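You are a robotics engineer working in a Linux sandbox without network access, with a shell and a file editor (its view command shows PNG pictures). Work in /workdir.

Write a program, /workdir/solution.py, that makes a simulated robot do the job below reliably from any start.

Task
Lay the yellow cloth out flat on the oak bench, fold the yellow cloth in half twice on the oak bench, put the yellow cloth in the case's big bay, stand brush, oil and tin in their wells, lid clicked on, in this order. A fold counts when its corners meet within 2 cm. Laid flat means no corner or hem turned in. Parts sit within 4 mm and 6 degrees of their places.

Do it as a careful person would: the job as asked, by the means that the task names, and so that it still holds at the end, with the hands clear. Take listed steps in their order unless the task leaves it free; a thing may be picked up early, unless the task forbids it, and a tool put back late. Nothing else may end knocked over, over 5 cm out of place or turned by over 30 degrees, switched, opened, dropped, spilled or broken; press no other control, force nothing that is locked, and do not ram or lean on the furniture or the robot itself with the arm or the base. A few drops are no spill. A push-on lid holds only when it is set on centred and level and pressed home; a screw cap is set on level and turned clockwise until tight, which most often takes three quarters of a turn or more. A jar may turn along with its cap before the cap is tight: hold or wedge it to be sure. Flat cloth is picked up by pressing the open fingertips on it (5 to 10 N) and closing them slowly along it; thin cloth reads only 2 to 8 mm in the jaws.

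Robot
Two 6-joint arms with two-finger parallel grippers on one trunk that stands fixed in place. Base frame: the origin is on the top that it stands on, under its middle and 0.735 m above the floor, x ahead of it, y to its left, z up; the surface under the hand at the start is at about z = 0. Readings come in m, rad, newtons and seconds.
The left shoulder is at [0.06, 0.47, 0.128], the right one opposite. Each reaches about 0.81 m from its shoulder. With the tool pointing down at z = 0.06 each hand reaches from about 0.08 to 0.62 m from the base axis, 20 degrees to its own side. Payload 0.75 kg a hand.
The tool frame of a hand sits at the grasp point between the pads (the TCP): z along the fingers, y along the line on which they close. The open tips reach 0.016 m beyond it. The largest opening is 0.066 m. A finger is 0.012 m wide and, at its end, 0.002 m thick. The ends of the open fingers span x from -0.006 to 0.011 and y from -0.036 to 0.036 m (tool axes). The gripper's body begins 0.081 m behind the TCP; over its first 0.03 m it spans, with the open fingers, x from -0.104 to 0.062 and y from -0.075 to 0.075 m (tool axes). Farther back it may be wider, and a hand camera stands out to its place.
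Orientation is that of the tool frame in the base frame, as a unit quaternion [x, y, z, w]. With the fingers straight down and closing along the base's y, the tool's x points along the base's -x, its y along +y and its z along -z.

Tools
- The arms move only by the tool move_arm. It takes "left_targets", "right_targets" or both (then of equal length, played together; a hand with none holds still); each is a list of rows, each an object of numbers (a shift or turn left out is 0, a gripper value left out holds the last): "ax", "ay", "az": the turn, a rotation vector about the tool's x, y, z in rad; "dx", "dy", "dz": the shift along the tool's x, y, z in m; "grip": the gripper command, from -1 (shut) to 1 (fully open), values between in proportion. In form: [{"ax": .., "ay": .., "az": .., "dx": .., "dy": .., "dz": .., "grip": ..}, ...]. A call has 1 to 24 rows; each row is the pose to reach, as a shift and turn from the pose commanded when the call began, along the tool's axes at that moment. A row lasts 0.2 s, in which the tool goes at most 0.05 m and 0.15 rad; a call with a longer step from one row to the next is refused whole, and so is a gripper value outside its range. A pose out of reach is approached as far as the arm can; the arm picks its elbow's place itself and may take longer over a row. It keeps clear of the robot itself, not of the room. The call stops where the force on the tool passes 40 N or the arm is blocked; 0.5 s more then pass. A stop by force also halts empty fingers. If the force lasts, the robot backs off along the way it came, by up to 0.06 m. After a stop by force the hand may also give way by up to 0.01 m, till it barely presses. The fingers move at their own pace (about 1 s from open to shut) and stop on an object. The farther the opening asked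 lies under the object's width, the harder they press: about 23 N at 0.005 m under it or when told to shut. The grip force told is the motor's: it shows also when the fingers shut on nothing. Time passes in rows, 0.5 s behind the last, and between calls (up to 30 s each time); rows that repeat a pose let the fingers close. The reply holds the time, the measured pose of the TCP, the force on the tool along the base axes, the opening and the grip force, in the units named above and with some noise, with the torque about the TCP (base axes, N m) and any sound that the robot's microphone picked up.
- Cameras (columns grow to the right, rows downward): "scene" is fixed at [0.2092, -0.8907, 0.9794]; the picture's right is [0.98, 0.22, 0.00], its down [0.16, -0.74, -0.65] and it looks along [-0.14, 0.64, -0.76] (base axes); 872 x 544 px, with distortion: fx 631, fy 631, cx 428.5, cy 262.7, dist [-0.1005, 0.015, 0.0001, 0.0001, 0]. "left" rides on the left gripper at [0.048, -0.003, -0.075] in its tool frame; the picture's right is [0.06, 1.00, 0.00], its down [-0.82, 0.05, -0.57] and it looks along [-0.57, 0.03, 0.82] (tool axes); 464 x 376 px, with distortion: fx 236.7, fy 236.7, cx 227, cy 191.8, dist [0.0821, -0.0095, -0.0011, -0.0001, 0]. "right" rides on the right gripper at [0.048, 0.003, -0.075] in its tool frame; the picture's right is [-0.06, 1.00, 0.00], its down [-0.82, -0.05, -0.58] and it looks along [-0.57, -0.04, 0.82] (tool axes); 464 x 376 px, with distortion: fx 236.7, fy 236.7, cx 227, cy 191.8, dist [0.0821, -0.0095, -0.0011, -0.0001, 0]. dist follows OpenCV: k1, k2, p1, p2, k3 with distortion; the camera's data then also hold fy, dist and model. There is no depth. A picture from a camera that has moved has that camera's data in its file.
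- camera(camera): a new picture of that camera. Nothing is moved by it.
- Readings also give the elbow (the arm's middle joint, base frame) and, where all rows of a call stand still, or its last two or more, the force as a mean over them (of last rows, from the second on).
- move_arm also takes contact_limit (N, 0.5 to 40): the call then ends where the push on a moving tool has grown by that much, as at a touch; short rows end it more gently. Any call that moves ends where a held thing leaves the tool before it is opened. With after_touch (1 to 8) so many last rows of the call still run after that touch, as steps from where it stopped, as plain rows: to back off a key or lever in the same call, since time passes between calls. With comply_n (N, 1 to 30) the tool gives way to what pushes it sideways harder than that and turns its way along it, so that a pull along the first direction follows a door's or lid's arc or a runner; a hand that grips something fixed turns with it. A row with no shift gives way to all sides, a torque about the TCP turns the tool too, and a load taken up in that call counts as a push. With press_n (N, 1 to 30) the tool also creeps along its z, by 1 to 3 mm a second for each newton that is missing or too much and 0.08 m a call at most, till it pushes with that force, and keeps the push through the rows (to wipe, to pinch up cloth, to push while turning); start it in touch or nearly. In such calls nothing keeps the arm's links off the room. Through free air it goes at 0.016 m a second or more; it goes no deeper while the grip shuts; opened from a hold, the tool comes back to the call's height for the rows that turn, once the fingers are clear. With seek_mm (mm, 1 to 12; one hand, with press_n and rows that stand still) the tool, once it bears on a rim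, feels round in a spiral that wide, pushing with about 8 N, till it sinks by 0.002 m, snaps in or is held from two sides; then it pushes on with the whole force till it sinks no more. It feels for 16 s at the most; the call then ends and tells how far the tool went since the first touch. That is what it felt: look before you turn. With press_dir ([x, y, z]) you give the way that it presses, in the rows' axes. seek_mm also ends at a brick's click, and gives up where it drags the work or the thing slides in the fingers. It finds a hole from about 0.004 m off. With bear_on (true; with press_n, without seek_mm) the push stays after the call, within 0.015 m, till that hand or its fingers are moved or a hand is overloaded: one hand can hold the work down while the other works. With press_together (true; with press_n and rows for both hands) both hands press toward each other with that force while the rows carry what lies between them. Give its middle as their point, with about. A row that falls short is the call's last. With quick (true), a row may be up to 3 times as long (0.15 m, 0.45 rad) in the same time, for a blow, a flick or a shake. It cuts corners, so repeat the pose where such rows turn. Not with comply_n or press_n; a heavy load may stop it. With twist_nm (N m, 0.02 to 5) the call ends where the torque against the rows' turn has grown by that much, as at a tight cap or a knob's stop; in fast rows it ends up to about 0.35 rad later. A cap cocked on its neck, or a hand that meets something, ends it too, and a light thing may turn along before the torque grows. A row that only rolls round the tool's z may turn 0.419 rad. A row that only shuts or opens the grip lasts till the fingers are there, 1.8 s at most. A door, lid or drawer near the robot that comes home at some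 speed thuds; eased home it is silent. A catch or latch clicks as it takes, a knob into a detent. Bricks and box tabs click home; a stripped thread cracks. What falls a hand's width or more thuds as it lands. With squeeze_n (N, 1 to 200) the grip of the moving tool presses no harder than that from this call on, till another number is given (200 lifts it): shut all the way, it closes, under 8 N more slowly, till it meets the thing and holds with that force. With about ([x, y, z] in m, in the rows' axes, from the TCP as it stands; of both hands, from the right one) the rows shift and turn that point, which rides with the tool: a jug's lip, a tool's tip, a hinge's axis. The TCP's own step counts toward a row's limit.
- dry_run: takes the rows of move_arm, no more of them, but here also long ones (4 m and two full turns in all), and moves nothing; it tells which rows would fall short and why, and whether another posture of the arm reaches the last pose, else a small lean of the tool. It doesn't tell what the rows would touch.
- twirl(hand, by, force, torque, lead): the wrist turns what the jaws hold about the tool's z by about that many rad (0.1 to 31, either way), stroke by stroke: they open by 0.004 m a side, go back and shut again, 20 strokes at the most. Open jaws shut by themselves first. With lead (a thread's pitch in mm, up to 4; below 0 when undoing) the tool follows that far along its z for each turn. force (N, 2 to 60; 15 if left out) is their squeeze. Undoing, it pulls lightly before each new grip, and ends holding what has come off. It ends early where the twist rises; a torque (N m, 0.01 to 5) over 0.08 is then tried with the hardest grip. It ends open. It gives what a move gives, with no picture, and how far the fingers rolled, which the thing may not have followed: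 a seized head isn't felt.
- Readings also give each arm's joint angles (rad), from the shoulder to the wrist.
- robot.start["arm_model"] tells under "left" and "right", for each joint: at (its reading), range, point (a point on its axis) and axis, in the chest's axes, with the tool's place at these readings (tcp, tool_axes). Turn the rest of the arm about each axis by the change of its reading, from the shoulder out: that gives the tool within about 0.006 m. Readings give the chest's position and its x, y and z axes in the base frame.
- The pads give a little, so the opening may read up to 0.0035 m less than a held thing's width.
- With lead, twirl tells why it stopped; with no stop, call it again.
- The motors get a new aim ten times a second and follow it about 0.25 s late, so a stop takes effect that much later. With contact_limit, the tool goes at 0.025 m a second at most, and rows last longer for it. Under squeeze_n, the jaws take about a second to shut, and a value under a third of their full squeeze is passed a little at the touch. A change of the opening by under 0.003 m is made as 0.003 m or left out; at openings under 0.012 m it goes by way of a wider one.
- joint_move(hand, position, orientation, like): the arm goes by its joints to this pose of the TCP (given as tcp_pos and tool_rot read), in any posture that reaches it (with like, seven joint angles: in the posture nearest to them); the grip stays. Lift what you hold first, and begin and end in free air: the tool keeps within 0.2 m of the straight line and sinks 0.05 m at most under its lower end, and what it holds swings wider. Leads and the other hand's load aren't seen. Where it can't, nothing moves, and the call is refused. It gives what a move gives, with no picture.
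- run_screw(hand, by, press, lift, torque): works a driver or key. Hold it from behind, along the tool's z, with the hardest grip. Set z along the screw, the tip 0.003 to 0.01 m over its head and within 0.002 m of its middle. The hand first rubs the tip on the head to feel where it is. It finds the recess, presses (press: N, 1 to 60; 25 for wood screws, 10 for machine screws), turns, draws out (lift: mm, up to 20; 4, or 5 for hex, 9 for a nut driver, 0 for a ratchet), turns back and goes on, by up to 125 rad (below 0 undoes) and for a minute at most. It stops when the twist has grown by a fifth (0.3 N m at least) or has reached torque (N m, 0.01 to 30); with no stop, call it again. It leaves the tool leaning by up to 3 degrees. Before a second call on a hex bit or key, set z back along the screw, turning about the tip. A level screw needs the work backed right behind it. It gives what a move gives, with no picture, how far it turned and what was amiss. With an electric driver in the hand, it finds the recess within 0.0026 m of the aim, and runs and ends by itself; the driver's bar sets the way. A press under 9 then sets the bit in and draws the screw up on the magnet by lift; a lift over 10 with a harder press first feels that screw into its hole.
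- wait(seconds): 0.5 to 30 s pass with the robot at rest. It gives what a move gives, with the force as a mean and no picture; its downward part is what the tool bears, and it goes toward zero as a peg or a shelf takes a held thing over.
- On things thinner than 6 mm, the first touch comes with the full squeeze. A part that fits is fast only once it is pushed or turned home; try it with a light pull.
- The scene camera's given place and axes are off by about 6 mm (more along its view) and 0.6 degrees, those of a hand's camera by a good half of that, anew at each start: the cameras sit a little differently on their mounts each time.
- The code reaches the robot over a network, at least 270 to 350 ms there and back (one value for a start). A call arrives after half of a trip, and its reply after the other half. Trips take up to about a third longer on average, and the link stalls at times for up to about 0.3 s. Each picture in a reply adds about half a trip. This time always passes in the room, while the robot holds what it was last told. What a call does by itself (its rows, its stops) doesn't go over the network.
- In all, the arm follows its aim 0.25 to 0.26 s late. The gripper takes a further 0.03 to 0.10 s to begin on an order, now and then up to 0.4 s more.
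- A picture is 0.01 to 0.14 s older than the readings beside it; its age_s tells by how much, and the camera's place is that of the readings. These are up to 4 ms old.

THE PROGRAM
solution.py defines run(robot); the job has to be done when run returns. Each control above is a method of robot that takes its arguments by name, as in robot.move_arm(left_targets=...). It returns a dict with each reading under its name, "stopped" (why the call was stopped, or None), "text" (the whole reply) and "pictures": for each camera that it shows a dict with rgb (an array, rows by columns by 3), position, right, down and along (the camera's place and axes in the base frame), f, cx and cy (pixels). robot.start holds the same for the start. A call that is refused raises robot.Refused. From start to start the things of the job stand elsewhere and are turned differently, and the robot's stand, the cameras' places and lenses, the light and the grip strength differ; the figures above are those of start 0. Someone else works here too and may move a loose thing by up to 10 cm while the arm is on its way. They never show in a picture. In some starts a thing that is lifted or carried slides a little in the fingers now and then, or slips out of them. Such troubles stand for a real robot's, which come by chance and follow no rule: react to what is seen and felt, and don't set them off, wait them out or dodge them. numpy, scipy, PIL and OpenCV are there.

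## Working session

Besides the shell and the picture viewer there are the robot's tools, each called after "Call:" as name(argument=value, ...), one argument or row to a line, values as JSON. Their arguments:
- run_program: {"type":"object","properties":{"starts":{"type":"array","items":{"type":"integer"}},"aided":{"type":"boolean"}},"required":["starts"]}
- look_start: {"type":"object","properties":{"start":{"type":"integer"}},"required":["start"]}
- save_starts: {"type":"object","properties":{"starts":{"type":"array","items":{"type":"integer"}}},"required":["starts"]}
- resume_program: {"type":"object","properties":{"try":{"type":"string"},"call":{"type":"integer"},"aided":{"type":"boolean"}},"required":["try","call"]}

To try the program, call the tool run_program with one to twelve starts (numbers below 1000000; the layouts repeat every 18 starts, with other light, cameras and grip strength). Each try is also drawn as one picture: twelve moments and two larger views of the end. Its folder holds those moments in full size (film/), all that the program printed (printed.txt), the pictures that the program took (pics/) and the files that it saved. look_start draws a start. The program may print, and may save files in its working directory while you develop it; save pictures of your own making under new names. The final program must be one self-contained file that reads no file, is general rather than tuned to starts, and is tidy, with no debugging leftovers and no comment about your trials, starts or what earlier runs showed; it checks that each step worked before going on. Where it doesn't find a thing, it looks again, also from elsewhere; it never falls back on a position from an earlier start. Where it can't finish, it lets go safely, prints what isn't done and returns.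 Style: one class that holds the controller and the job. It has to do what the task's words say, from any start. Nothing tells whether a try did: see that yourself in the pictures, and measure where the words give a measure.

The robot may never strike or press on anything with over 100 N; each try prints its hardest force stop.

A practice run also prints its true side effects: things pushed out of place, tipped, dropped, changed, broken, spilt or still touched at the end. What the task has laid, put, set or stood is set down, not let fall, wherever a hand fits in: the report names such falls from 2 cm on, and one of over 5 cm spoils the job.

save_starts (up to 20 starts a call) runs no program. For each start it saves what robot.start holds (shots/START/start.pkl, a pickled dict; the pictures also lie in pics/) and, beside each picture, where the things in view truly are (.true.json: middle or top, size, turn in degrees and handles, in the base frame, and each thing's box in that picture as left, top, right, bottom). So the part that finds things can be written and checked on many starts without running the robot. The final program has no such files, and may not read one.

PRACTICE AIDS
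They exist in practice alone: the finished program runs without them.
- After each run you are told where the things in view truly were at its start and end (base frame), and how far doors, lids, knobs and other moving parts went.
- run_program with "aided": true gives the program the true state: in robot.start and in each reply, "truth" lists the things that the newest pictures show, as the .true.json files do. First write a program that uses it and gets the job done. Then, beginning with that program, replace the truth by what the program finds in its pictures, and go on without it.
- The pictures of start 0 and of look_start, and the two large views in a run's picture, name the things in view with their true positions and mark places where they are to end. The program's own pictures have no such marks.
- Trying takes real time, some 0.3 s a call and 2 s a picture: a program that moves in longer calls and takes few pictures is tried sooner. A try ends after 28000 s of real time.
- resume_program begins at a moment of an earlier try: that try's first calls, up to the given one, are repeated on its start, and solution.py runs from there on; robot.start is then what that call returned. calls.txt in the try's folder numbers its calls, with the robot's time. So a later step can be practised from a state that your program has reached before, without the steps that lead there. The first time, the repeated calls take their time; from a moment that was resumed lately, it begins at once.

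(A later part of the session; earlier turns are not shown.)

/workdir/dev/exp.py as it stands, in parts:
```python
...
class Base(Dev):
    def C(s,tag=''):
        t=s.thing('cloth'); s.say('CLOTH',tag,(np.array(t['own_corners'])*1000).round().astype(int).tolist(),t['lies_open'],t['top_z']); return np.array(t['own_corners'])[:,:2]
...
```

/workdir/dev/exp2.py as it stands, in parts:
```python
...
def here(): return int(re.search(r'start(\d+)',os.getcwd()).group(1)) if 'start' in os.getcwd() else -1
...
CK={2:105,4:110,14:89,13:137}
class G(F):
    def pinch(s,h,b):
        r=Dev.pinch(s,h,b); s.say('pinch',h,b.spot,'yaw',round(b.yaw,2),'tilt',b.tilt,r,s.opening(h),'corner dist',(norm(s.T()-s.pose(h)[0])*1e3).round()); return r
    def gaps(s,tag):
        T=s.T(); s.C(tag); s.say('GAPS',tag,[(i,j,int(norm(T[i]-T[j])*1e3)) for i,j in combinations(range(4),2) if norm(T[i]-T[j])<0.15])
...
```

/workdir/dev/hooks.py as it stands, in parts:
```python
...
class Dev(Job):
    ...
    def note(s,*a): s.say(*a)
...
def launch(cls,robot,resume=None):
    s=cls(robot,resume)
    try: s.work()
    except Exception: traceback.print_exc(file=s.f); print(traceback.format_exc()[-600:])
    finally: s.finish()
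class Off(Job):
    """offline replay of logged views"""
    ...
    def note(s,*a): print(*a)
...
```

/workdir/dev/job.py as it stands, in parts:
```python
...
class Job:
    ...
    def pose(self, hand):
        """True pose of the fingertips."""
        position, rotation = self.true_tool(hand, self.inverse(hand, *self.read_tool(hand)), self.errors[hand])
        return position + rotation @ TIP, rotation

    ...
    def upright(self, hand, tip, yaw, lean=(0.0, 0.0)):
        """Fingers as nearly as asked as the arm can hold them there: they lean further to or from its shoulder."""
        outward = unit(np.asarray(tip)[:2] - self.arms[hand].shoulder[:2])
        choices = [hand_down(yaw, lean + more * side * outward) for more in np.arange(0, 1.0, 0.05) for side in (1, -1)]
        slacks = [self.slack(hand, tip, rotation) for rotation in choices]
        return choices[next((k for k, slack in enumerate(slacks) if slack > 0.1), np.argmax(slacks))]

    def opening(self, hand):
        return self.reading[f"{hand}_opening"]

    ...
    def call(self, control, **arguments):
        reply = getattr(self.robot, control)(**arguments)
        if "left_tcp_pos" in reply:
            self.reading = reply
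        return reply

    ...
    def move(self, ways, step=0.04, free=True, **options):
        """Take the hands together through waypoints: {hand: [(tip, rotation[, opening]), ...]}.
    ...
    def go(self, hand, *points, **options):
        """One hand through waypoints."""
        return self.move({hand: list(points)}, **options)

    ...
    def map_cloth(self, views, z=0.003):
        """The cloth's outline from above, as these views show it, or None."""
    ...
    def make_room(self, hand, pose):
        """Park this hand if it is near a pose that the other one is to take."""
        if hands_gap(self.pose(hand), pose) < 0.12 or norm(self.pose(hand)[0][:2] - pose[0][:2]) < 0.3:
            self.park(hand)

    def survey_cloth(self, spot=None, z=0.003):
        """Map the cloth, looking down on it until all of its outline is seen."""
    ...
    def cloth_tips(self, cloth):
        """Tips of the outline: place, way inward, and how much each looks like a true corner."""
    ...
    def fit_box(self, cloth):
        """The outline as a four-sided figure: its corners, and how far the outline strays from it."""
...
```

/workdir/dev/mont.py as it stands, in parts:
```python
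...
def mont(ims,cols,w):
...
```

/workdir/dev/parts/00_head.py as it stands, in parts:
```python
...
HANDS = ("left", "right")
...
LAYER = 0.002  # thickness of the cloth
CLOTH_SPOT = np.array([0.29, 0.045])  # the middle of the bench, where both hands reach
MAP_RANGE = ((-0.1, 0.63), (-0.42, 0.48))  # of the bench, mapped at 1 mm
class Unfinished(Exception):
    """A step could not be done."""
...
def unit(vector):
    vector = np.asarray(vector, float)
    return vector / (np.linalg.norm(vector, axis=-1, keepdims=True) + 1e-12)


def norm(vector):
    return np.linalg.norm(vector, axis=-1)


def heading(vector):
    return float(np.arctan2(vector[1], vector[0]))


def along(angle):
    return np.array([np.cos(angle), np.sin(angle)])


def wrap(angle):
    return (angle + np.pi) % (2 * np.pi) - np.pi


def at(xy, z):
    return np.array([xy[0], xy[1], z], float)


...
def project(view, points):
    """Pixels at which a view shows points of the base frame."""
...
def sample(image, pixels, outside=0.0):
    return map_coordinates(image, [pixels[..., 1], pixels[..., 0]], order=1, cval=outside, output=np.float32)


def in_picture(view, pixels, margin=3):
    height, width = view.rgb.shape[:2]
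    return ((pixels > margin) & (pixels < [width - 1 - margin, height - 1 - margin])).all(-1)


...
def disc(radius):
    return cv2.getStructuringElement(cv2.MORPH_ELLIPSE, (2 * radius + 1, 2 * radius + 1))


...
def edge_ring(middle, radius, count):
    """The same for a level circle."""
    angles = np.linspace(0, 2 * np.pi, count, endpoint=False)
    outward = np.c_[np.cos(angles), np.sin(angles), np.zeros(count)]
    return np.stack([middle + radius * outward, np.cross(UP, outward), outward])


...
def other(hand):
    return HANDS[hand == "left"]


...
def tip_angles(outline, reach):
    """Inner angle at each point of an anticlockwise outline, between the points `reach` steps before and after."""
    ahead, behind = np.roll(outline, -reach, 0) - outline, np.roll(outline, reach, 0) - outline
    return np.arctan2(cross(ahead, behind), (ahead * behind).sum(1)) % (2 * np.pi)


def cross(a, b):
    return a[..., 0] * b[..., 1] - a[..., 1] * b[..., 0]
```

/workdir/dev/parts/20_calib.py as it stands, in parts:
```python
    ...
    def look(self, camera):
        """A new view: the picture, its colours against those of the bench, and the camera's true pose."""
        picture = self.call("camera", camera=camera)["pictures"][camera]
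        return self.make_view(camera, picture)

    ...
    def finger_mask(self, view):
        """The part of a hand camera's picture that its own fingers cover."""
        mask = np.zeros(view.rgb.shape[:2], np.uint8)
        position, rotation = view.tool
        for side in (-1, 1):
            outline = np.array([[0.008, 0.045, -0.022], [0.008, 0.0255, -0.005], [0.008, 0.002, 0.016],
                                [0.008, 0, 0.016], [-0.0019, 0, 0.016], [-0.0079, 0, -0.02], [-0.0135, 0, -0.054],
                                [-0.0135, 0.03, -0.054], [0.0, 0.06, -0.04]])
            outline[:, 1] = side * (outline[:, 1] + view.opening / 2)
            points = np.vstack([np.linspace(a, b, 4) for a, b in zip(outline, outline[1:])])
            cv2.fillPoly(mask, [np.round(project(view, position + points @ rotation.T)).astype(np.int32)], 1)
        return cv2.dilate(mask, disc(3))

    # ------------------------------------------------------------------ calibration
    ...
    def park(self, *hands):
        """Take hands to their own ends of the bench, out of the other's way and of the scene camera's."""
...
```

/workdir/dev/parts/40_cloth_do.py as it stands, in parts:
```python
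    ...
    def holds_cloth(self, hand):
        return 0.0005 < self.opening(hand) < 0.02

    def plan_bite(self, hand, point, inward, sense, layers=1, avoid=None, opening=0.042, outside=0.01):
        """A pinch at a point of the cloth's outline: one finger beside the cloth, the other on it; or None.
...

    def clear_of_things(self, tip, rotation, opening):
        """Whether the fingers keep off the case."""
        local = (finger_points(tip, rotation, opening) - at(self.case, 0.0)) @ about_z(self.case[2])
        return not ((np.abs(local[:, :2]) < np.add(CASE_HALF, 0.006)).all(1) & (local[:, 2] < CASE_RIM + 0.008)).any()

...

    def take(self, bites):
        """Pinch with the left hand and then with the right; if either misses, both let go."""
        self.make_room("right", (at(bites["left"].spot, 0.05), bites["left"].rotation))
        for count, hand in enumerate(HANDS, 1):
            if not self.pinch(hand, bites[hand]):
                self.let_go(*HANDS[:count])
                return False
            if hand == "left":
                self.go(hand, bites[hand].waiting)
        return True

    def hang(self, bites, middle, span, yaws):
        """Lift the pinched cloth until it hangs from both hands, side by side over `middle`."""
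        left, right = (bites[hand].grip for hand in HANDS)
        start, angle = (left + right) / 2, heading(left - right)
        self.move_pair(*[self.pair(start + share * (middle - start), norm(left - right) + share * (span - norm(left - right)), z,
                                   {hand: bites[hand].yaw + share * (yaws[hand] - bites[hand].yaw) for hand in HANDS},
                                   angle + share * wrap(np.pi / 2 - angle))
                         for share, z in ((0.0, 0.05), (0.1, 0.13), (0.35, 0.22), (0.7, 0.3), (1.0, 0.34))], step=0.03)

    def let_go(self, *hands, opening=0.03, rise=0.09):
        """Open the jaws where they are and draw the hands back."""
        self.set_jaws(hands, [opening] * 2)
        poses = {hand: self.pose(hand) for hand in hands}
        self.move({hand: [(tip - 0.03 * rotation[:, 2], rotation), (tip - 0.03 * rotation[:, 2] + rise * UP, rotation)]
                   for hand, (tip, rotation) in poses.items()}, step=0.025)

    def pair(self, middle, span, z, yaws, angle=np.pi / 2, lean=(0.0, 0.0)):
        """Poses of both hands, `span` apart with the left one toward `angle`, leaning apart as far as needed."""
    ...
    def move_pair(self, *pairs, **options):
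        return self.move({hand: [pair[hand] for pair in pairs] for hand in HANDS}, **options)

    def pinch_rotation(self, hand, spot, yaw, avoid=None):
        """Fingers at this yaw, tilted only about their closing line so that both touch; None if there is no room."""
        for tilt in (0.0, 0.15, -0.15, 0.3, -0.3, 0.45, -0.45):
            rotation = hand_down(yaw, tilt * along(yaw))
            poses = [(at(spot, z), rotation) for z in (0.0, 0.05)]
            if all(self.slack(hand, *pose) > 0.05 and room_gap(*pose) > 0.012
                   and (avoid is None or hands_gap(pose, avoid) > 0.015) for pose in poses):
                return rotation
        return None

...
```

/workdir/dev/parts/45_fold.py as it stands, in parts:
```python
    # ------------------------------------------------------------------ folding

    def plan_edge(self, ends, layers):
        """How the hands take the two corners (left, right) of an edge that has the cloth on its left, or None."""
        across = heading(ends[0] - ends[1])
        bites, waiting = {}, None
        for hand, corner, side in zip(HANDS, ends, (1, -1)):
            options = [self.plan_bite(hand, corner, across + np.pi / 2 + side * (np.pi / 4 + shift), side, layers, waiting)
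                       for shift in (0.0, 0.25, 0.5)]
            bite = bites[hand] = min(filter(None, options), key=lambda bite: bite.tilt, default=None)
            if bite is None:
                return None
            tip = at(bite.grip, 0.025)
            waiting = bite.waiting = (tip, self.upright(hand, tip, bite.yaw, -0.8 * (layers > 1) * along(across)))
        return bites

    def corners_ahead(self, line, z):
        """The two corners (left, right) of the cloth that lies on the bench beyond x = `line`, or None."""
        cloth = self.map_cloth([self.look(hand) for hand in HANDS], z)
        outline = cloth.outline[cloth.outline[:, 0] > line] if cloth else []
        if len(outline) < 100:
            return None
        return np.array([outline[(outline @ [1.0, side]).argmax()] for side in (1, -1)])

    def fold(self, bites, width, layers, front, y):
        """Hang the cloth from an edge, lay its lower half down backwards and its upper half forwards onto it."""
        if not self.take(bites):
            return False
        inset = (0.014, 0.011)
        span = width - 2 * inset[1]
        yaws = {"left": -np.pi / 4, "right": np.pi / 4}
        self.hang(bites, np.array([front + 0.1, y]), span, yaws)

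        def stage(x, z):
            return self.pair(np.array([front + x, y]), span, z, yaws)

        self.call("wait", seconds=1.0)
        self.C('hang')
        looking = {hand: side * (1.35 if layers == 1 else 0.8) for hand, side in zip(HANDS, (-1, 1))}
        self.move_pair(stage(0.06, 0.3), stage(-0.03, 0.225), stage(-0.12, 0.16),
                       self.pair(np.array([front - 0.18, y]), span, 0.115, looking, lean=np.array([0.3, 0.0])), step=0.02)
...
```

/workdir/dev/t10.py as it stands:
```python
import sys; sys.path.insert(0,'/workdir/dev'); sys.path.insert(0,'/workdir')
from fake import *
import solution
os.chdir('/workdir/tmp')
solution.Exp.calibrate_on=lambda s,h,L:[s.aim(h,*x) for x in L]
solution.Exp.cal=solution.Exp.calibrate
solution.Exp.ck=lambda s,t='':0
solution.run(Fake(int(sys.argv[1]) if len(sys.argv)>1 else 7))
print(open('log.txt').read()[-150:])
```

View /workdir/tmp/a.png

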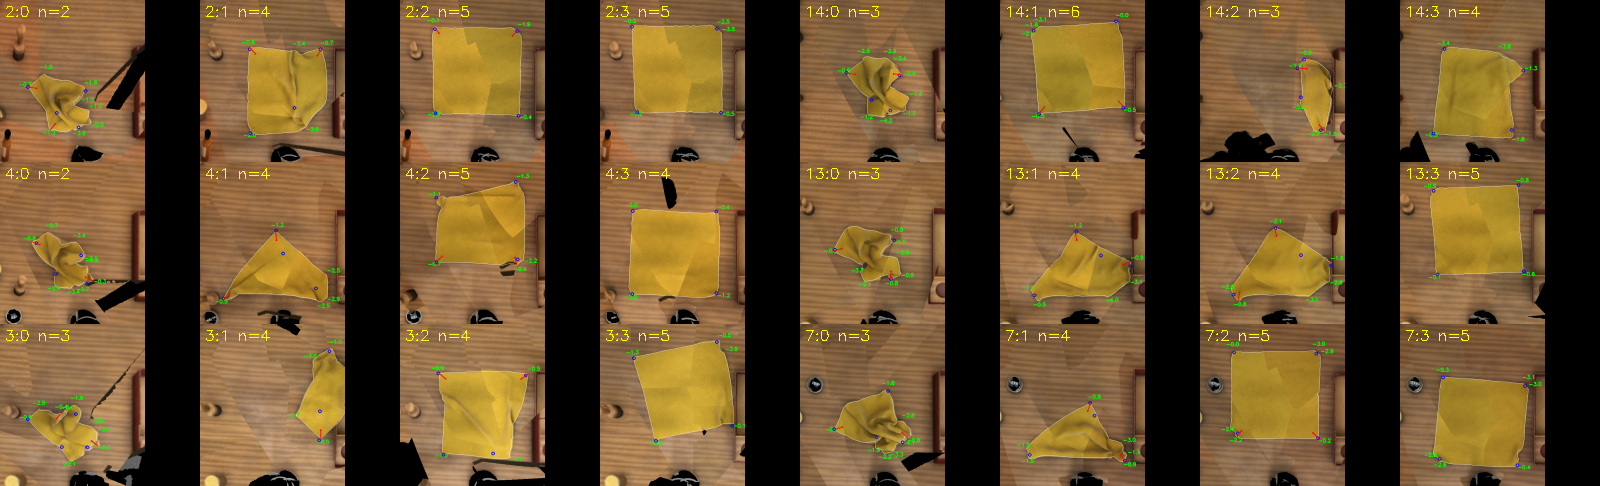

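```bash
cd /workdir; python3 - <<'E'
s=open('dev/parts/40_cloth_do.py').read()
i=s.index('    def pinch_rotation(')
s=s[:i]
s=s.replace('''    def clear_of_things(''','''    def plan_bites(self, points, inwards, senses, layers=1):
        """Pinches for both hands (left, right), with a pose in which the left one waits for the right; or None."""
        left = self.plan_bite("left", points[0], inwards[0], senses[0], layers)
        for away in (0.0, 0.4, 0.8) if left else ():
            tip = at(left.grip, 0.025)
            left.waiting = (tip, self.upright("left", tip, left.yaw, away * unit(points[1] - points[0])))
            right = self.plan_bite("right", points[1], inwards[1], senses[1], layers, left.waiting)
            if right:
                return SimpleNamespace(left=left, right=right, cost=left.tilt + right.tilt + 0.2 * away)
        return None

    def clear_of_things(''')
i=s.index('    def take('); j=s.index('    def let_go(')
s=s[:i]+'''    def take(self, bites):
        """Pinch with the left hand and then with the right; if either misses, both let go."""
        self.make_room("right", (at(bites.left.spot, 0.05), bites.left.rotation))
        if not self.pinch("left", bites.left):
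            self.let_go("left")
            return False
        self.go("left", bites.left.waiting)
        if not self.pinch("right", bites.right):
            self.set_down(*HANDS)
            return False
        return True

    def hang(self, bites, middle, span, yaws):
        """Lift the pinched cloth until it hangs from both hands, side by side over `middle`."""
        left, right = bites.left.grip, bites.right.grip
        start, angle = (left + right) / 2, heading(left - right)
        first = {"left": bites.left.yaw, "right": bites.right.yaw}
        self.move_pair(*[self.pair(start + share * (middle - start), norm(left - right) + share * (span - norm(left - right)), z,
                                   {hand: first[hand] + share * (yaws[hand] - first[hand]) for hand in HANDS},
                                   angle + share * wrap(np.pi / 2 - angle))
                         for share, z in ((0.0, 0.05), (0.1, 0.13), (0.35, 0.22), (0.7, 0.3), (1.0, 0.34))], step=0.03)

    def set_down(self, *hands):
        """Lower these hands to the bench and let the cloth go."""
        self.move({hand: [(at(self.pose(hand)[0], 0.012), self.pose(hand)[1])] for hand in hands}, step=0.02)
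        self.let_go(*hands)

'''+s[j:]
s+='''    # ------------------------------------------------------------------ laying the cloth flat

    def plan_spread(self, tips, middle):
        """How the hands take these two tips (left, right) and turn to lay the cloth by them, or None."""
        across = tips[0].point - tips[1].point
        side = np.sign(cross(middle - tips[1].point, across))
        swing = wrap(np.pi / 2 - heading(across))
        plans = []
        for senses in product((1, -1), repeat=2):
            bites = self.plan_bites([tip.point for tip in tips], [tip.inward for tip in tips], senses)
            if bites:
                yaws = {hand: bite.yaw + swing + np.clip(wrap(heading([side, -sign]) - bite.inward - swing), -0.9, 0.9)
                        for hand, bite, sign in zip(HANDS, (bites.left, bites.right), (1, -1))}
                roll = max(abs(yaws["left"] + 1), abs(yaws["right"] - 1))
                if roll < 2.45:
                    plans.append(SimpleNamespace(bites=bites, yaws=yaws, side=side, tips=tips, cost=bites.cost + 0.1 * roll))
        return min(plans, key=lambda plan: plan.cost, default=None)

    def choose_spread(self, cloth, tried):
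        """The best two tips to spread the cloth by: like corners, far apart, on one side of it, not tried before."""
        rated = []
        for tips in combinations(self.cloth_tips(cloth), 2):
            tips = sorted(tips, key=lambda tip: -tip.point[1])
            across = tips[0].point - tips[1].point
            offsets = cross(unit(across), cloth.outline - tips[1].point)
            beyond = min(offsets.max(), -offsets.min())
            again = sum(norm(tip.point - point) < 0.05 for tip in tips for point in tried)
            if norm(across) > 0.12:
                rated.append((tips[0].score + tips[1].score - 12 * beyond - 0.5 * again
                              - 5 * max(0, 0.26 - norm(across)) - 30 * max(0, norm(across) - 0.33), tips))
        plans = []
        for rating, tips in sorted(rated, key=lambda entry: -entry[0]):
            if plans and rating < max(score for score, _ in plans):
                break
            for order in (tips, tips[::-1]):
                plan = self.plan_spread(order, cloth.middle) if order[0].point[1] > order[1].point[1] - 0.08 else None
                if plan:
                    plans.append((rating - plan.cost, plan))
        return max(plans, key=lambda entry: entry[0], default=(0, None))[1]

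    def stretch(self, middle, span, z, yaws):
        """Draw the hands apart until the soft arms lag because the cloth is taut; returns the taut length."""
        least = 0.003
        while span < 0.41 and all(self.holds_cloth(hand) for hand in HANDS):
            span += 0.012
            self.move_pair(self.pair(middle, span, z, yaws), step=0.004, free=False)
            lag = span - norm(self.pose("left")[0] - self.pose("right")[0])
            least = min(least, max(lag, 0.0))
            self.note("stretch", round(span, 3), round(lag, 4))
            if lag - least > 0.006:
                return span - 1.8 * lag
        return span

    def spread(self, plan):
        """Take two tips, lift the cloth, stretch it and lay it down while drawing it along the bench."""
        if not self.take(plan.bites):
            self.released = [tip.point for tip in plan.tips]
            return
        span = min(norm(plan.bites.left.grip - plan.bites.right.grip), 0.27)
        middle = CLOTH_SPOT + [0.06 * plan.side, 0.0]
        self.hang(plan.bites, middle, span, plan.yaws)
        span = self.stretch(middle, span, 0.34, plan.yaws)
        self.C(f"span {span:.3f} {self.opening('left')} {self.opening('right')}")
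        y = CLOTH_SPOT[1] + max(0.0, span - 0.28) / 2
        first, last = (0.52, 0.155) if plan.side > 0 else (0.12, 0.48)
        stages = [(first + share * (last - first), z) for share, z in
                  ((0.0, 0.34), (0.12, 0.3), (0.32, 0.26), (0.55, 0.18), (0.8, 0.07), (0.94, 0.02), (1.0, 0.011))]
        holding = [hand for hand in HANDS if self.holds_cloth(hand)]
        if len(holding) == 1:
            hand, = holding
            self.park(other(hand))
            tips = [np.array([x, y, z]) for x, z in stages]
            self.go(hand, *[(tip, self.upright(hand, tip, plan.yaws[hand])) for tip in tips], step=0.025)
        elif holding:
            self.move_pair(*[self.pair(np.array([x, y]), span, z, plan.yaws) for x, z in stages], step=0.02)
        self.released = [self.pose(hand)[0][:2] for hand in holding]
        self.let_go(*(holding or HANDS))

    def lay_flat(self):
        """Spread the cloth until it lies as a full square; returns that square."""
        spot = None
        for _ in range(10):
            cloth = self.survey_cloth(spot)
            box = self.fit_box(cloth)
            if box and box.sides.min() > 0.29 and box.bulge < 0.012 and box.blunt.max() < 0.016 and cloth.area > 0.089:
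                return box
            plan = self.choose_spread(cloth, self.released)
            if plan is None:
                raise Unfinished("the cloth lies where the hands cannot take it")
            self.spread(plan)
            spot = CLOTH_SPOT
        raise Unfinished("the cloth could not be laid flat")

'''
open('dev/parts/40_cloth_do.py','w').write(s)
open('dev/parts/45_fold.py','w').write('''    # ------------------------------------------------------------------ folding

    def plan_edge(self, ends, layers):
        """How the hands take the two corners (left, right) of an edge that has the cloth on its left, or None."""
        inward = heading(ends[0] - ends[1]) + np.pi / 2
        plans = []
        for left, right in product((0.0, 0.25, 0.5), repeat=2):
            bites = self.plan_bites(ends, (inward + np.pi / 4 + left, inward - np.pi / 4 - right), (1, -1), layers)
            if bites:
                plans.append((bites.cost + 0.8 * (left + right), bites))
        return min(plans, key=lambda entry: entry[0], default=(0, None))[1]

    def corner_ahead(self, hand, line, z):
        """The corner on this hand's side of the cloth that lies on the bench beyond x = `line`, or None."""
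        view = self.look(hand)
        cloth = self.map_cloth([view], z)
        if cloth is None or (cloth.outline[:, 0] > line).sum() < 30:
            return None
        reach = np.where(cloth.outline[:, 0] > line, cloth.outline @ [1.0, 1.0 if hand == "left" else -1.0], -np.inf)
        corner = cloth.outline[reach.argmax()]
        around = project(view, edge_ring(at(corner, z), 0.006, 12)[0])
        seen = in_picture(view, around).all() and sample(view.robot, around).max() < 0.5
        angle = tip_angles(cloth.outline, 14)[reach.argmax()]
        self.note("corner", hand, corner, seen, angle)
        return corner if seen and angle < 2.1 else None

    def lay_lower_half(self, width, layers, back, y, yaws):
        """Draw the hanging cloth backwards over the bench; returns its trailing corners if they lie well."""
        span = width - 2 * INSET[1]
        looking = {hand: side * (1.35 if layers == 1 else 0.8) for hand, side in zip(HANDS, (-1, 1))}
        stages = [(0.37, 0.34, 0.0), (0.32, 0.3, 0.0), (0.25, 0.27, 0.0), (0.18, 0.25, 0.3), (0.09, 0.205, 0.7), (0.0, 0.15, 1.0),
                  (0.035, 0.14, 1.0)]
        self.move_pair(*[self.pair(np.array([back + x, y]), span, z, {hand: yaws[hand] + share * (looking[hand] - yaws[hand])
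                                                                      for hand in HANDS}, lean=np.array([0.2 * share, 0.0]))
                         for x, z, share in stages], step=0.02)
        self.call("wait", seconds=0.5)
        corners = [self.corner_ahead(hand, back + 0.1, LAYER * layers) for hand in HANDS]
        self.C('half')
        if any(corner is None for corner in corners) or abs(norm(corners[0] - corners[1]) - width) > 0.025:
            return None
        return np.array(corners)

    def fold(self, bites, width, layers, back, y):
        """Hang the cloth from an edge, lay its lower half down backwards and its upper half forwards onto it."""
        if not self.take(bites):
            return False
        span = width - 2 * INSET[1]
        yaws = {"left": -np.pi / 4, "right": np.pi / 4}
        self.hang(bites, np.array([back + 0.3, y]), span, yaws)
        self.C('hang')
        for _ in range(3):
            corners = self.lay_lower_half(width, layers, back, y, yaws)
            if corners is not None or not all(self.holds_cloth(hand) for hand in HANDS):
                break
            self.move_pair(*[self.pair(np.array([back + x, y]), span, z, yaws) for x, z in ((0.12, 0.28), (0.25, 0.35))])
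        if corners is None:
            self.move_pair(self.pair(CLOTH_SPOT + [-0.1, 0.0], span, 0.012, yaws), step=0.02)
            self.let_go(*HANDS)
            return False
        angle = heading(corners[0] - corners[1])
        forward = along(angle - np.pi / 2)
        target, start = corners.mean(0) - INSET[0] * forward, np.array([back + 0.035, y])
        turned = {hand: yaw + angle - np.pi / 2 for hand, yaw in yaws.items()}
        way = [self.pair(start + share * (target - start), span, z, turned, np.pi / 2 + min(1, 2 * share) * (angle - np.pi / 2))
               for share, z in ((0.35, 0.125), (0.6, 0.1), (0.82, 0.06), (0.96, 0.03))]
        self.move_pair(*way, step=0.02)
        self.move_pair(self.pair(target, span, 0.009 + LAYER * layers, turned, angle), step=0.01)
        self.C('down')
        self.let_go(*HANDS)
        return True

''')
s=open('dev/parts/00_head.py').read()
s=s.replace('''CLOTH_SPOT =''','''INSET = (0.014, 0.011)  # a pinched corner lies so far ahead of the fingertips and to the outside of them
CLOTH_SPOT =''')
open('dev/parts/00_head.py','w').write(s)
s=open('dev/parts/20_calib.py').read()
s=s.replace('''        return cv2.dilate(mask, disc(3))
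''','''        if view.opening < 0.01:
            cv2.fillConvexPoly(mask, cv2.convexHull(cv2.findNonZero(mask)), 1)
        return cv2.dilate(mask, disc(3))
''')
open('dev/parts/20_calib.py','w').write(s)
E
cat > solution.py <<'E'
import sys; sys.path.insert(0,'/workdir/dev')
from exp2 import *
class Exp(G):
    def work(s):
        s.maps=[]; c=s.C()
        if here()<0: s.case=np.array([.24,-.29,0]); c=np.array([[.47,.18],[.47,-.12],[.17,-.12],[.17,.18]]); Exp.corner_ahead=lambda s,h,l,z:np.array([l+.08,.22 if h=='left' else -.08])
        mid=c.mean(0)
        ends=[c[np.argmax((c-mid)@[1,sg])] for sg in (1,-1)]
        s.fold(s.plan_edge(ends,1),0.30,1,0.14,0.07); s.gaps('fold1')
        cl,b=s.box(np.array([0.25,0.07]),0.005); s.ck('fold1')
        ends=[b.tips[np.argmax(b.tips@d)] for d in ([1,-1],[-1,-1])]
        if here()<0: ends=[np.array([.33,-.08]),np.array([.175,-.08])]; Exp.corner_ahead=lambda s,h,l,z:np.array([l+.08,.08 if h=='left' else -.07])
        s.say('ends',ends)
        s.fold(s.plan_edge(ends,2),0.155,2,0.16,0.0); s.gaps('fold2')
        cl,b=s.box(np.array([0.28,0.0]),0.008); s.ck('fold2')
def run(robot): launch(Exp,robot,f'/workdir/runs/014_start{here()}/ck_{CK[here()]}.pkl' if here()>=0 else None)
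E
python3 dev/build.py; python3 dev/t10.py; grep -v "stops so far" tmp/log.txt | cut -c1-150 | tail -30
```

```text
3420738913678 (array([0.1575, 0.2142, 0.2971, 0.2257]), np.float64(0.03170556551550503), array([0.0135, 0.021 , 0.0069, 0.093 ]))
[63 t=103 rt=7] END

[41 t=72 rt=4] pinch right [ 0.1828 -0.0722] yaw -0.79 tilt 0.3 True 0.002 corner dist [ 88.  57. 150. 231.]
[42 t=77 rt=4]    ! ['']
[42 t=77 rt=4] CLOTH hang [[174, 25, 1], [156, -68, 1], [340, -16, 1], [203, 177, 1]] 0.37 0.047
[43 t=81 rt=4]    ! ['']
[44 t=85 rt=4]    ! ['']
[45 t=85 rt=4]    ! ['']
[45 t=85 rt=4] CLOTH half [[174, 25, 1], [156, -68, 1], [340, -16, 1], [203, 177, 1]] 0.37 0.047
[46 t=88 rt=4]    ! ['']
[47 t=89 rt=4]    ! ['']
[47 t=89 rt=4] CLOTH down [[174, 25, 1], [156, -68, 1], [340, -16, 1], [203, 177, 1]] 0.37 0.047
[48 t=90 rt=4]    ! ['']
[49 t=92 rt=4]    ! ['']
[49 t=92 rt=4] CLOTH fold2 [[174, 25, 1], [156, -68, 1], [340, -16, 1], [203, 177, 1]] 0.37 0.047
[49 t=92 rt=4] GAPS fold2 [(0, 1, 94)]
[50 t=92 rt=4]   pic 7 scene survey_cloth ([[0.174, 0.025, 0.001], [0.156, -0.068, 0.001], [0.34, -0.016, 0.001], [0.203, 0.177, 0.001]], 0.37)
[51 t=96 rt=4]    ! ['']
[52 t=98 rt=4]    ! ['']
[53 t=98 rt=4]   pic 8 left look_down ([[0.174, 0.025, 0.001], [0.156, -0.068, 0.001], [0.34, -0.016, 0.001], [0.203, 0.177, 0.001]], 0.37)
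[54 t=99 rt=5]    ! ['']
[55 t=99 rt=5]   pic 9 left look_down ([[0.174, 0.025, 0.001], [0.156, -0.068, 0.001], [0.34, -0.016, 0.001], [0.203, 0.177, 0.001]], 0.37)
[56 t=100 rt=5]    ! ['']
[57 t=100 rt=5]   pic 10 left look_down ([[0.174, 0.025, 0.001], [0.156, -0.068, 0.001], [0.34, -0.016, 0.001], [0.203, 0.177, 0.001]], 0.37)
[58 t=101 rt=5]    ! ['']
[59 t=101 rt=5]   pic 11 left look_down ([[0.174, 0.025, 0.001], [0.156, -0.068, 0.001], [0.34, -0.016, 0.001], [0.203, 0.177, 0.001]], 0.37)
[60 t=102 rt=6]    ! ['']
[61 t=102 rt=6]   pic 12 left look_down ([[0.174, 0.025, 0.001], [0.156, -0.068, 0.001], [0.34, -0.016, 0.001], [0.203, 0.177, 0.001]], 0.37)
[62 t=103 rt=7]    ! ['']
[63 t=103 rt=7]   pic 13 left look_down ([[0.174, 0.025, 0.001], [0.156, -0.068, 0.001], [0.34, -0.016, 0.001], [0.203, 0.177, 0.001]], 0.37)
[63 t=103 rt=7] area 0.03653420738913678 (array([0.1575, 0.2142, 0.2971, 0.2257]), np.float64(0.03170556551550503), array([0.0135, 0.021 , 0.0069, 0.0
[63 t=103 rt=7] END
```

Call:
resume_program(
  try="014_start2",
  call=105,
  aided=true,
)

```text
start 2: the program ran to its end; ended at 377 s after 56 calls; force stops 1, the hardest at 40 N; side effects: none; picture: runs/031_start2/film.png
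truly, at the start (base frame, m): yellow cloth middle [0.191, 0.071, 0.016], its own corners [[0.175, 0.096, 0.001], [0.123, 0.018, 0.001], [0.254, -0.007, 0.001], [0.268, 0.199, 0.002]], 30% lying open; case's big bay top [0.287, -0.29, 0.005], turned -90.0 degrees; small wax tin middle [0.169, 0.306, 0.013], turned -39.0 degrees; small oil bottle middle [0.013, 0.286, 0.04], turned 151.0 degrees; round polish brush middle [0.383, 0.238, 0.032], turned 80.0 degrees; small wax tin lid middle [0.306, 0.433, 0.006], turned -13.0 degrees; small carton of corners middle [0.59, -0.481, 0.025], turned -86.0 degrees; small carton of zip pulls middle [0.59, -0.403, 0.029], turned -90.0 degrees; small carton of sliders middle [0.59, -0.325, 0.033], turned -93.0 degrees; small carton of clasps middle [0.59, 0.409, 0.029], turned -93.0 degrees; small carton of toggles middle [0.59, 0.331, 0.025], turned -85.0 degrees; small carton of strap ends middle [0.59, 0.487, 0.033], turned -91.0 degrees; care case middle [0.24, -0.29, 0.016], turned -90.0 degrees; small carton of key rings middle [0.59, 0.565, 0.025], turned -86.0 degrees
truly, at the end (base frame, m): yellow cloth middle [0.247, 0.053, 0.006], its own corners [[0.343, -0.063, 0.007], [0.217, -0.092, 0.019], [0.202, 0.194, 0.013], [0.324, 0.206, 0.008]], 49% lying open; oak bench top [0.225, 0.035, 0.0], turned -90.0 degrees; case's big bay top [0.287, -0.29, 0.005], turned -90.0 degrees; small wax tin middle [0.169, 0.306, 0.013], turned -39.0 degrees; small oil bottle middle [0.013, 0.286, 0.04], turned 151.0 degrees; round polish brush middle [0.383, 0.238, 0.032], turned 80.0 degrees; small wax tin lid middle [0.306, 0.433, 0.006], turned -13.0 degrees; small carton of corners middle [0.59, -0.481, 0.025], turned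 -86.0 degrees; small carton of zip pulls middle [0.59, -0.403, 0.029], turned -90.0 degrees; small carton of sliders middle [0.59, -0.325, 0.033], turned -93.0 degrees; care case middle [0.24, -0.29, 0.016], turned -90.0 degrees
```

```bash
cd /workdir; grep -v "stops so far" runs/031_start2/log.txt | grep -v " pic " | cut -c1-170; python3 dev/show.py 031_start2 all 5 320
```

```text
[105 t=253 rt=0] CLOTH  [[176, -134, 1], [477, -119, 7], [484, 185, 5], [178, 166, 9]] 0.97 0.009
[109 t=264 rt=17] pinch left [0.476  0.1774] yaw -0.81 tilt 0.0 True 0.0015 corner dist [405. 279.  17. 276.]
[115 t=276 rt=52] pinch right [ 0.4694 -0.111 ] yaw 0.76 tilt 0.0 True 0.002 corner dist [275.  12. 262. 381.]
[116 t=279 rt=63] CLOTH hang [[410, -85, 55], [436, -62, 346], [437, 210, 358], [418, 214, 62]] 0.16 0.361
[120 t=288 rt=91] corner left [0.3331 0.1926] True 2.136235439461383
[121 t=288 rt=93] corner right [ 0.3278 -0.0969] True 1.9681472755182858
[121 t=288 rt=93] CLOTH half [[323, -95, 1], [171, -55, 151], [171, 209, 160], [324, 201, 8]] 0.5 0.16
[126 t=302 rt=151] corner left [0.3513 0.1962] True 2.262196516964546
[127 t=302 rt=155] corner right [ 0.3473 -0.0942] True 1.900870018375823
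[127 t=302 rt=155] CLOTH half [[341, -92, 2], [174, -55, 151], [174, 211, 157], [342, 204, 8]] 0.55 0.157
[132 t=316 rt=197] corner left [0.3357 0.2003] True 2.2745838120337036
[133 t=316 rt=200] corner right [ 0.3364 -0.0915] True 1.9923281157790245
[133 t=316 rt=200] CLOTH half [[331, -89, 2], [172, -55, 149], [171, 210, 157], [328, 208, 8]] 0.52 0.157
[137 t=329 rt=236] CLOTH fold1 [[346, -92, 2], [200, -90, 24], [201, 194, 13], [324, 206, 8]] 0.51 0.033
[137 t=329 rt=236] GAPS fold1 [(0, 1, 147), (2, 3, 123)]
[143 t=339 rt=249] area 0.04803443374217931 (array([0.3086, 0.157 , 0.3067, 0.1608]), np.float64(0.01134157491467072), array([0.0019, 0.0102, 0.0006, 0.0173]))
[143 t=339 rt=249] CHECKPOINT fold1 143
[143 t=339 rt=249] ends [array([ 0.3436, -0.0882]), array([ 0.1973, -0.1067])]
[147 t=349 rt=267] pinch left [ 0.3327 -0.0864] yaw -1.73 tilt 0.3 True 0.0018 corner dist [  9. 104. 295. 286.]
[149 t=354 rt=281] pinch right [ 0.2041 -0.098 ] yaw -0.66 tilt 0.3 False 0.039 corner dist [177. 200. 438. 428.]
[152 t=363 rt=307] CLOTH fold2 [[339, -61, 14], [217, -92, 19], [202, 194, 13], [324, 206, 8]] 0.49 0.028
[152 t=363 rt=307] GAPS fold2 [(0, 1, 125), (2, 3, 122)]
[161 t=377 rt=335] area 0.04546188961643144 (array([0.3196, 0.16  , 0.2801, 0.1617]), np.float64(0.01773367258967609), array([0.0001, 0.027 , 0.0009, 0.0182]))
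[161 t=377 rt=335] CHECKPOINT fold2 161
[161 t=377 rt=335] END
```

View /workdir/tmp/a.png

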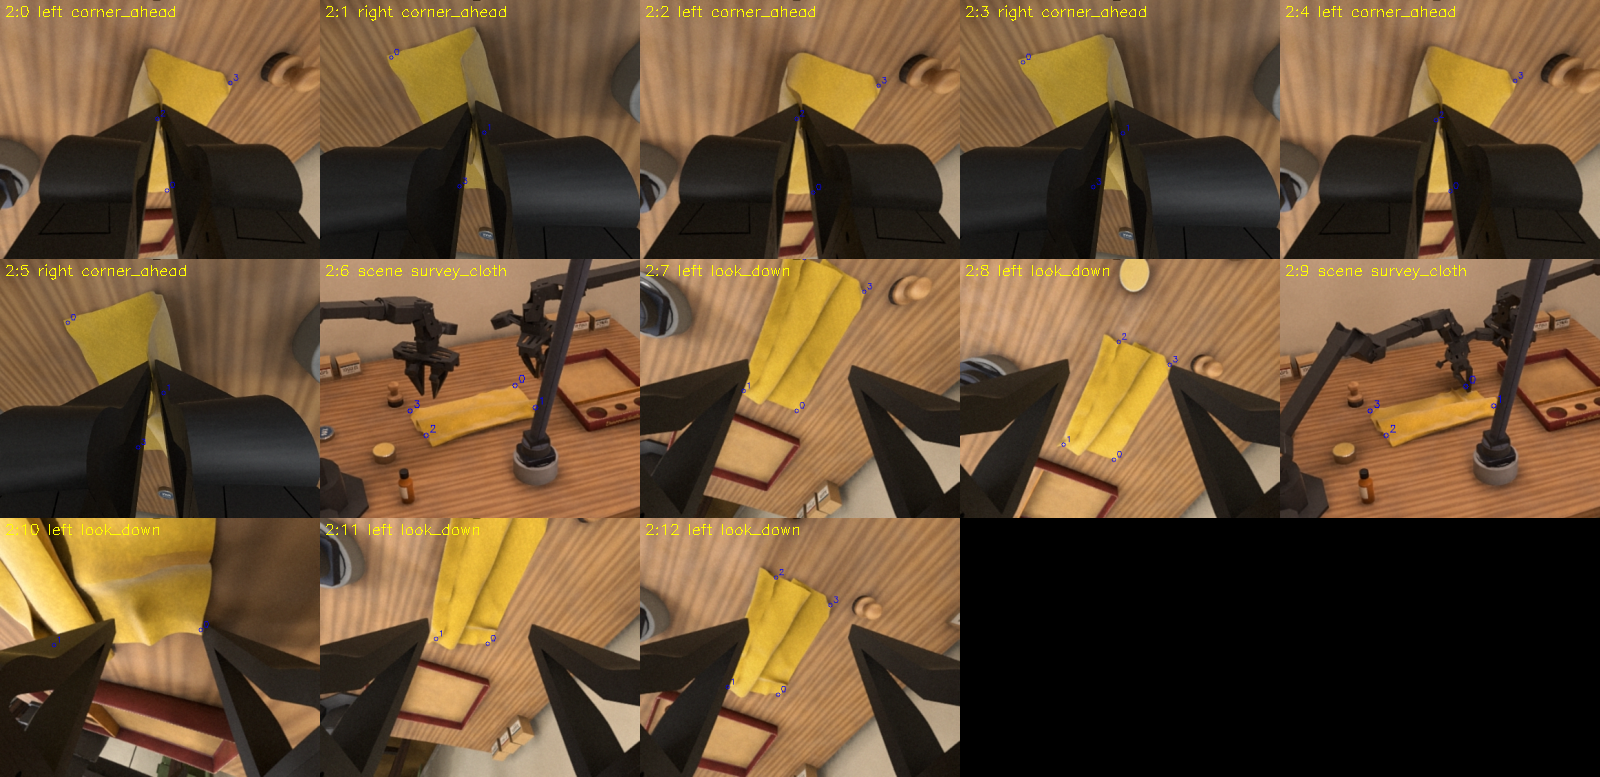

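```bash
cd /workdir; grep "^\[14[4-9]\|^\[15[0-5]" runs/031_start2/log.txt | cut -c1-330; ls runs/031_start2/film; python3 - <<'E'
import cv2,glob,numpy as np
f=sorted(glob.glob('/workdir/runs/031_start2/film/*'))
ims=[cv2.imread(x) for x in f[9:11]]
cv2.imwrite('/workdir/tmp/a.png',np.hstack(ims))
E
```

```text
[147 t=349 rt=267] pinch left [ 0.3327 -0.0864] yaw -1.73 tilt 0.3 True 0.0018 corner dist [  9. 104. 295. 286.]
[149 t=354 rt=281]    ! ['stops so far: 1, the hardest at 40 N', 'stopped in row 15 (right hand): the force on the tool passed its limit at 40 N (the readings are from after the stop) (hand on the other arm); the com']
[149 t=354 rt=281] pinch right [ 0.2041 -0.098 ] yaw -0.66 tilt 0.3 False 0.039 corner dist [177. 200. 438. 428.]
[150 t=356 rt=287]    ! ['left hand out of reach, approached as far as the arm can: row 6 (row 6: the arm would meet the other arm; short by 0.004 m and 0.0 rad)', 'right hand out of reach, approached as far as the arm can: row 6 (row 6: the arm would meet the other arm; short by 0.017 m and 0.0 rad)', 'stops so far: 1, the hard
[151 t=362 rt=304]    ! ['stops so far: 1, the hardest at 40 N']
[152 t=363 rt=307]    ! ['left hand out of reach, approached as far as the arm can: row 1 (row 1: the arm would meet the other arm; short by 0.035 m and 0.035 rad)', 'stops so far: 1, the hardest at 40 N']
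[152 t=363 rt=307] CLOTH fold2 [[339, -61, 14], [217, -92, 19], [202, 194, 13], [324, 206, 8]] 0.49 0.028
[152 t=363 rt=307] GAPS fold2 [(0, 1, 125), (2, 3, 122)]
[153 t=363 rt=310]   pic 9 scene survey_cloth ([[0.34, -0.062, 0.012], [0.217, -0.092, 0.019], [0.202, 0.194, 0.013], [0.324, 0.206, 0.008]], 0.49)
[154 t=365 rt=315]    ! ['right hand out of reach, approached as far as the arm can: row 1 (row 1: the arm would meet the other arm; short by 0.019 m and 0.0 rad)', 'stops so far: 1, the hardest at 40 N']
[155 t=366 rt=319]    ! ['left hand out of reach, approached as far as the arm can: row 1 (row 1: the arm would meet the other arm; short by 0.031 m and 0.035 rad)', 'stops so far: 1, the hardest at 40 N']
00_253s.png
01_267s.png
02_267s.png
03_283s.png
04_301s.png
05_317s.png
06_317s.png
07_330s.png
08_348s.png
09_364s.png
10_364s.png
11_377s.png
```

View /workdir/tmp/a.png

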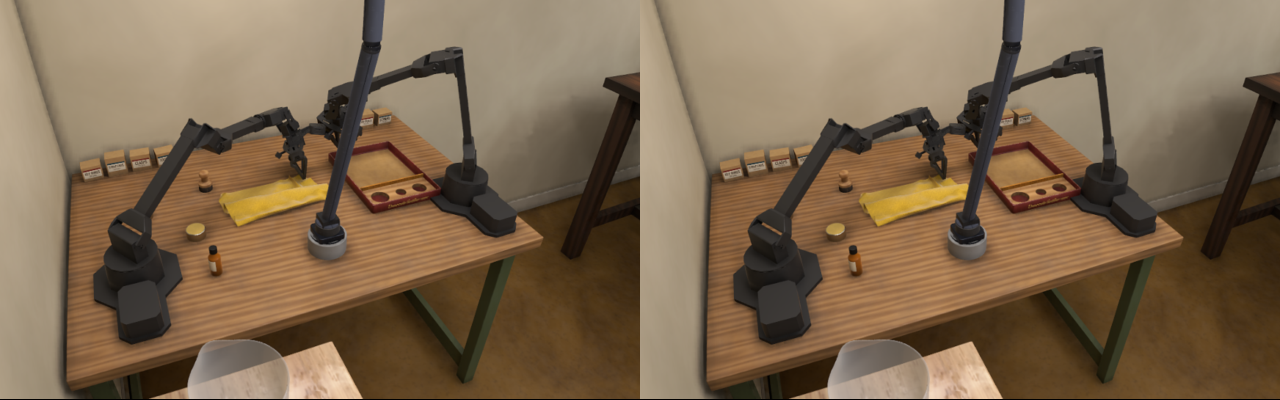

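```bash
cd /workdir; cat > dev/t15.py <<'E'
import sys; sys.path.insert(0,'/workdir/dev')
from hooks import *
from mont import mont
import glob
best={}
for r in ['031_start2','014_start2','014_start4','014_start7','014_start3','014_start13','014_start14','030_start2','030_start7']:
    o=Off(r)
    for i,e in enumerate(o.L):
        if e['camera']=='scene': continue
        v=SimpleNamespace(**e); v.rgb=np.zeros((376,464,3))
        for t in e['truth'] or []:
            n=t['name'].split()[-1]
            if n in('tin','lid','bottle','brush') and t['tilt']<5:
                c=np.array(t['centre']); p=project(v,c); d=norm(v.pos-c)
                if 30<p[0]<434 and 25<p[1]<135 and (c-v.pos)@v.rot[:,2]>0: best.setdefault(n,[]).append((d,r,i,c,np.degrees(np.arccos((v.pos-c)[2]/d))))
ims=[]
for n,L in best.items():
    L.sort(key=lambda x:x[0]); pick=L[:2]+sorted(L,key=lambda x:-x[4])[:3]
    for d,r,i,c,a in pick:
        o=Off(r); v=o.view(i); u,w=project(v,c); k=int(v.lens[0,0]*0.07/d)
        ims.append((cv2.resize(cv2.getRectSubPix(v.rgb[...,::-1].copy(),(2*k,int(2*k*376/464)),(u,w)),(464,376),interpolation=cv2.INTER_CUBIC),f'{n} d={d:.2f} a={a:.0f}'))
cv2.imwrite('/workdir/tmp/a.png',mont(ims,5,300))
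E
python3 dev/t15.py
```

```text
(no output)
```

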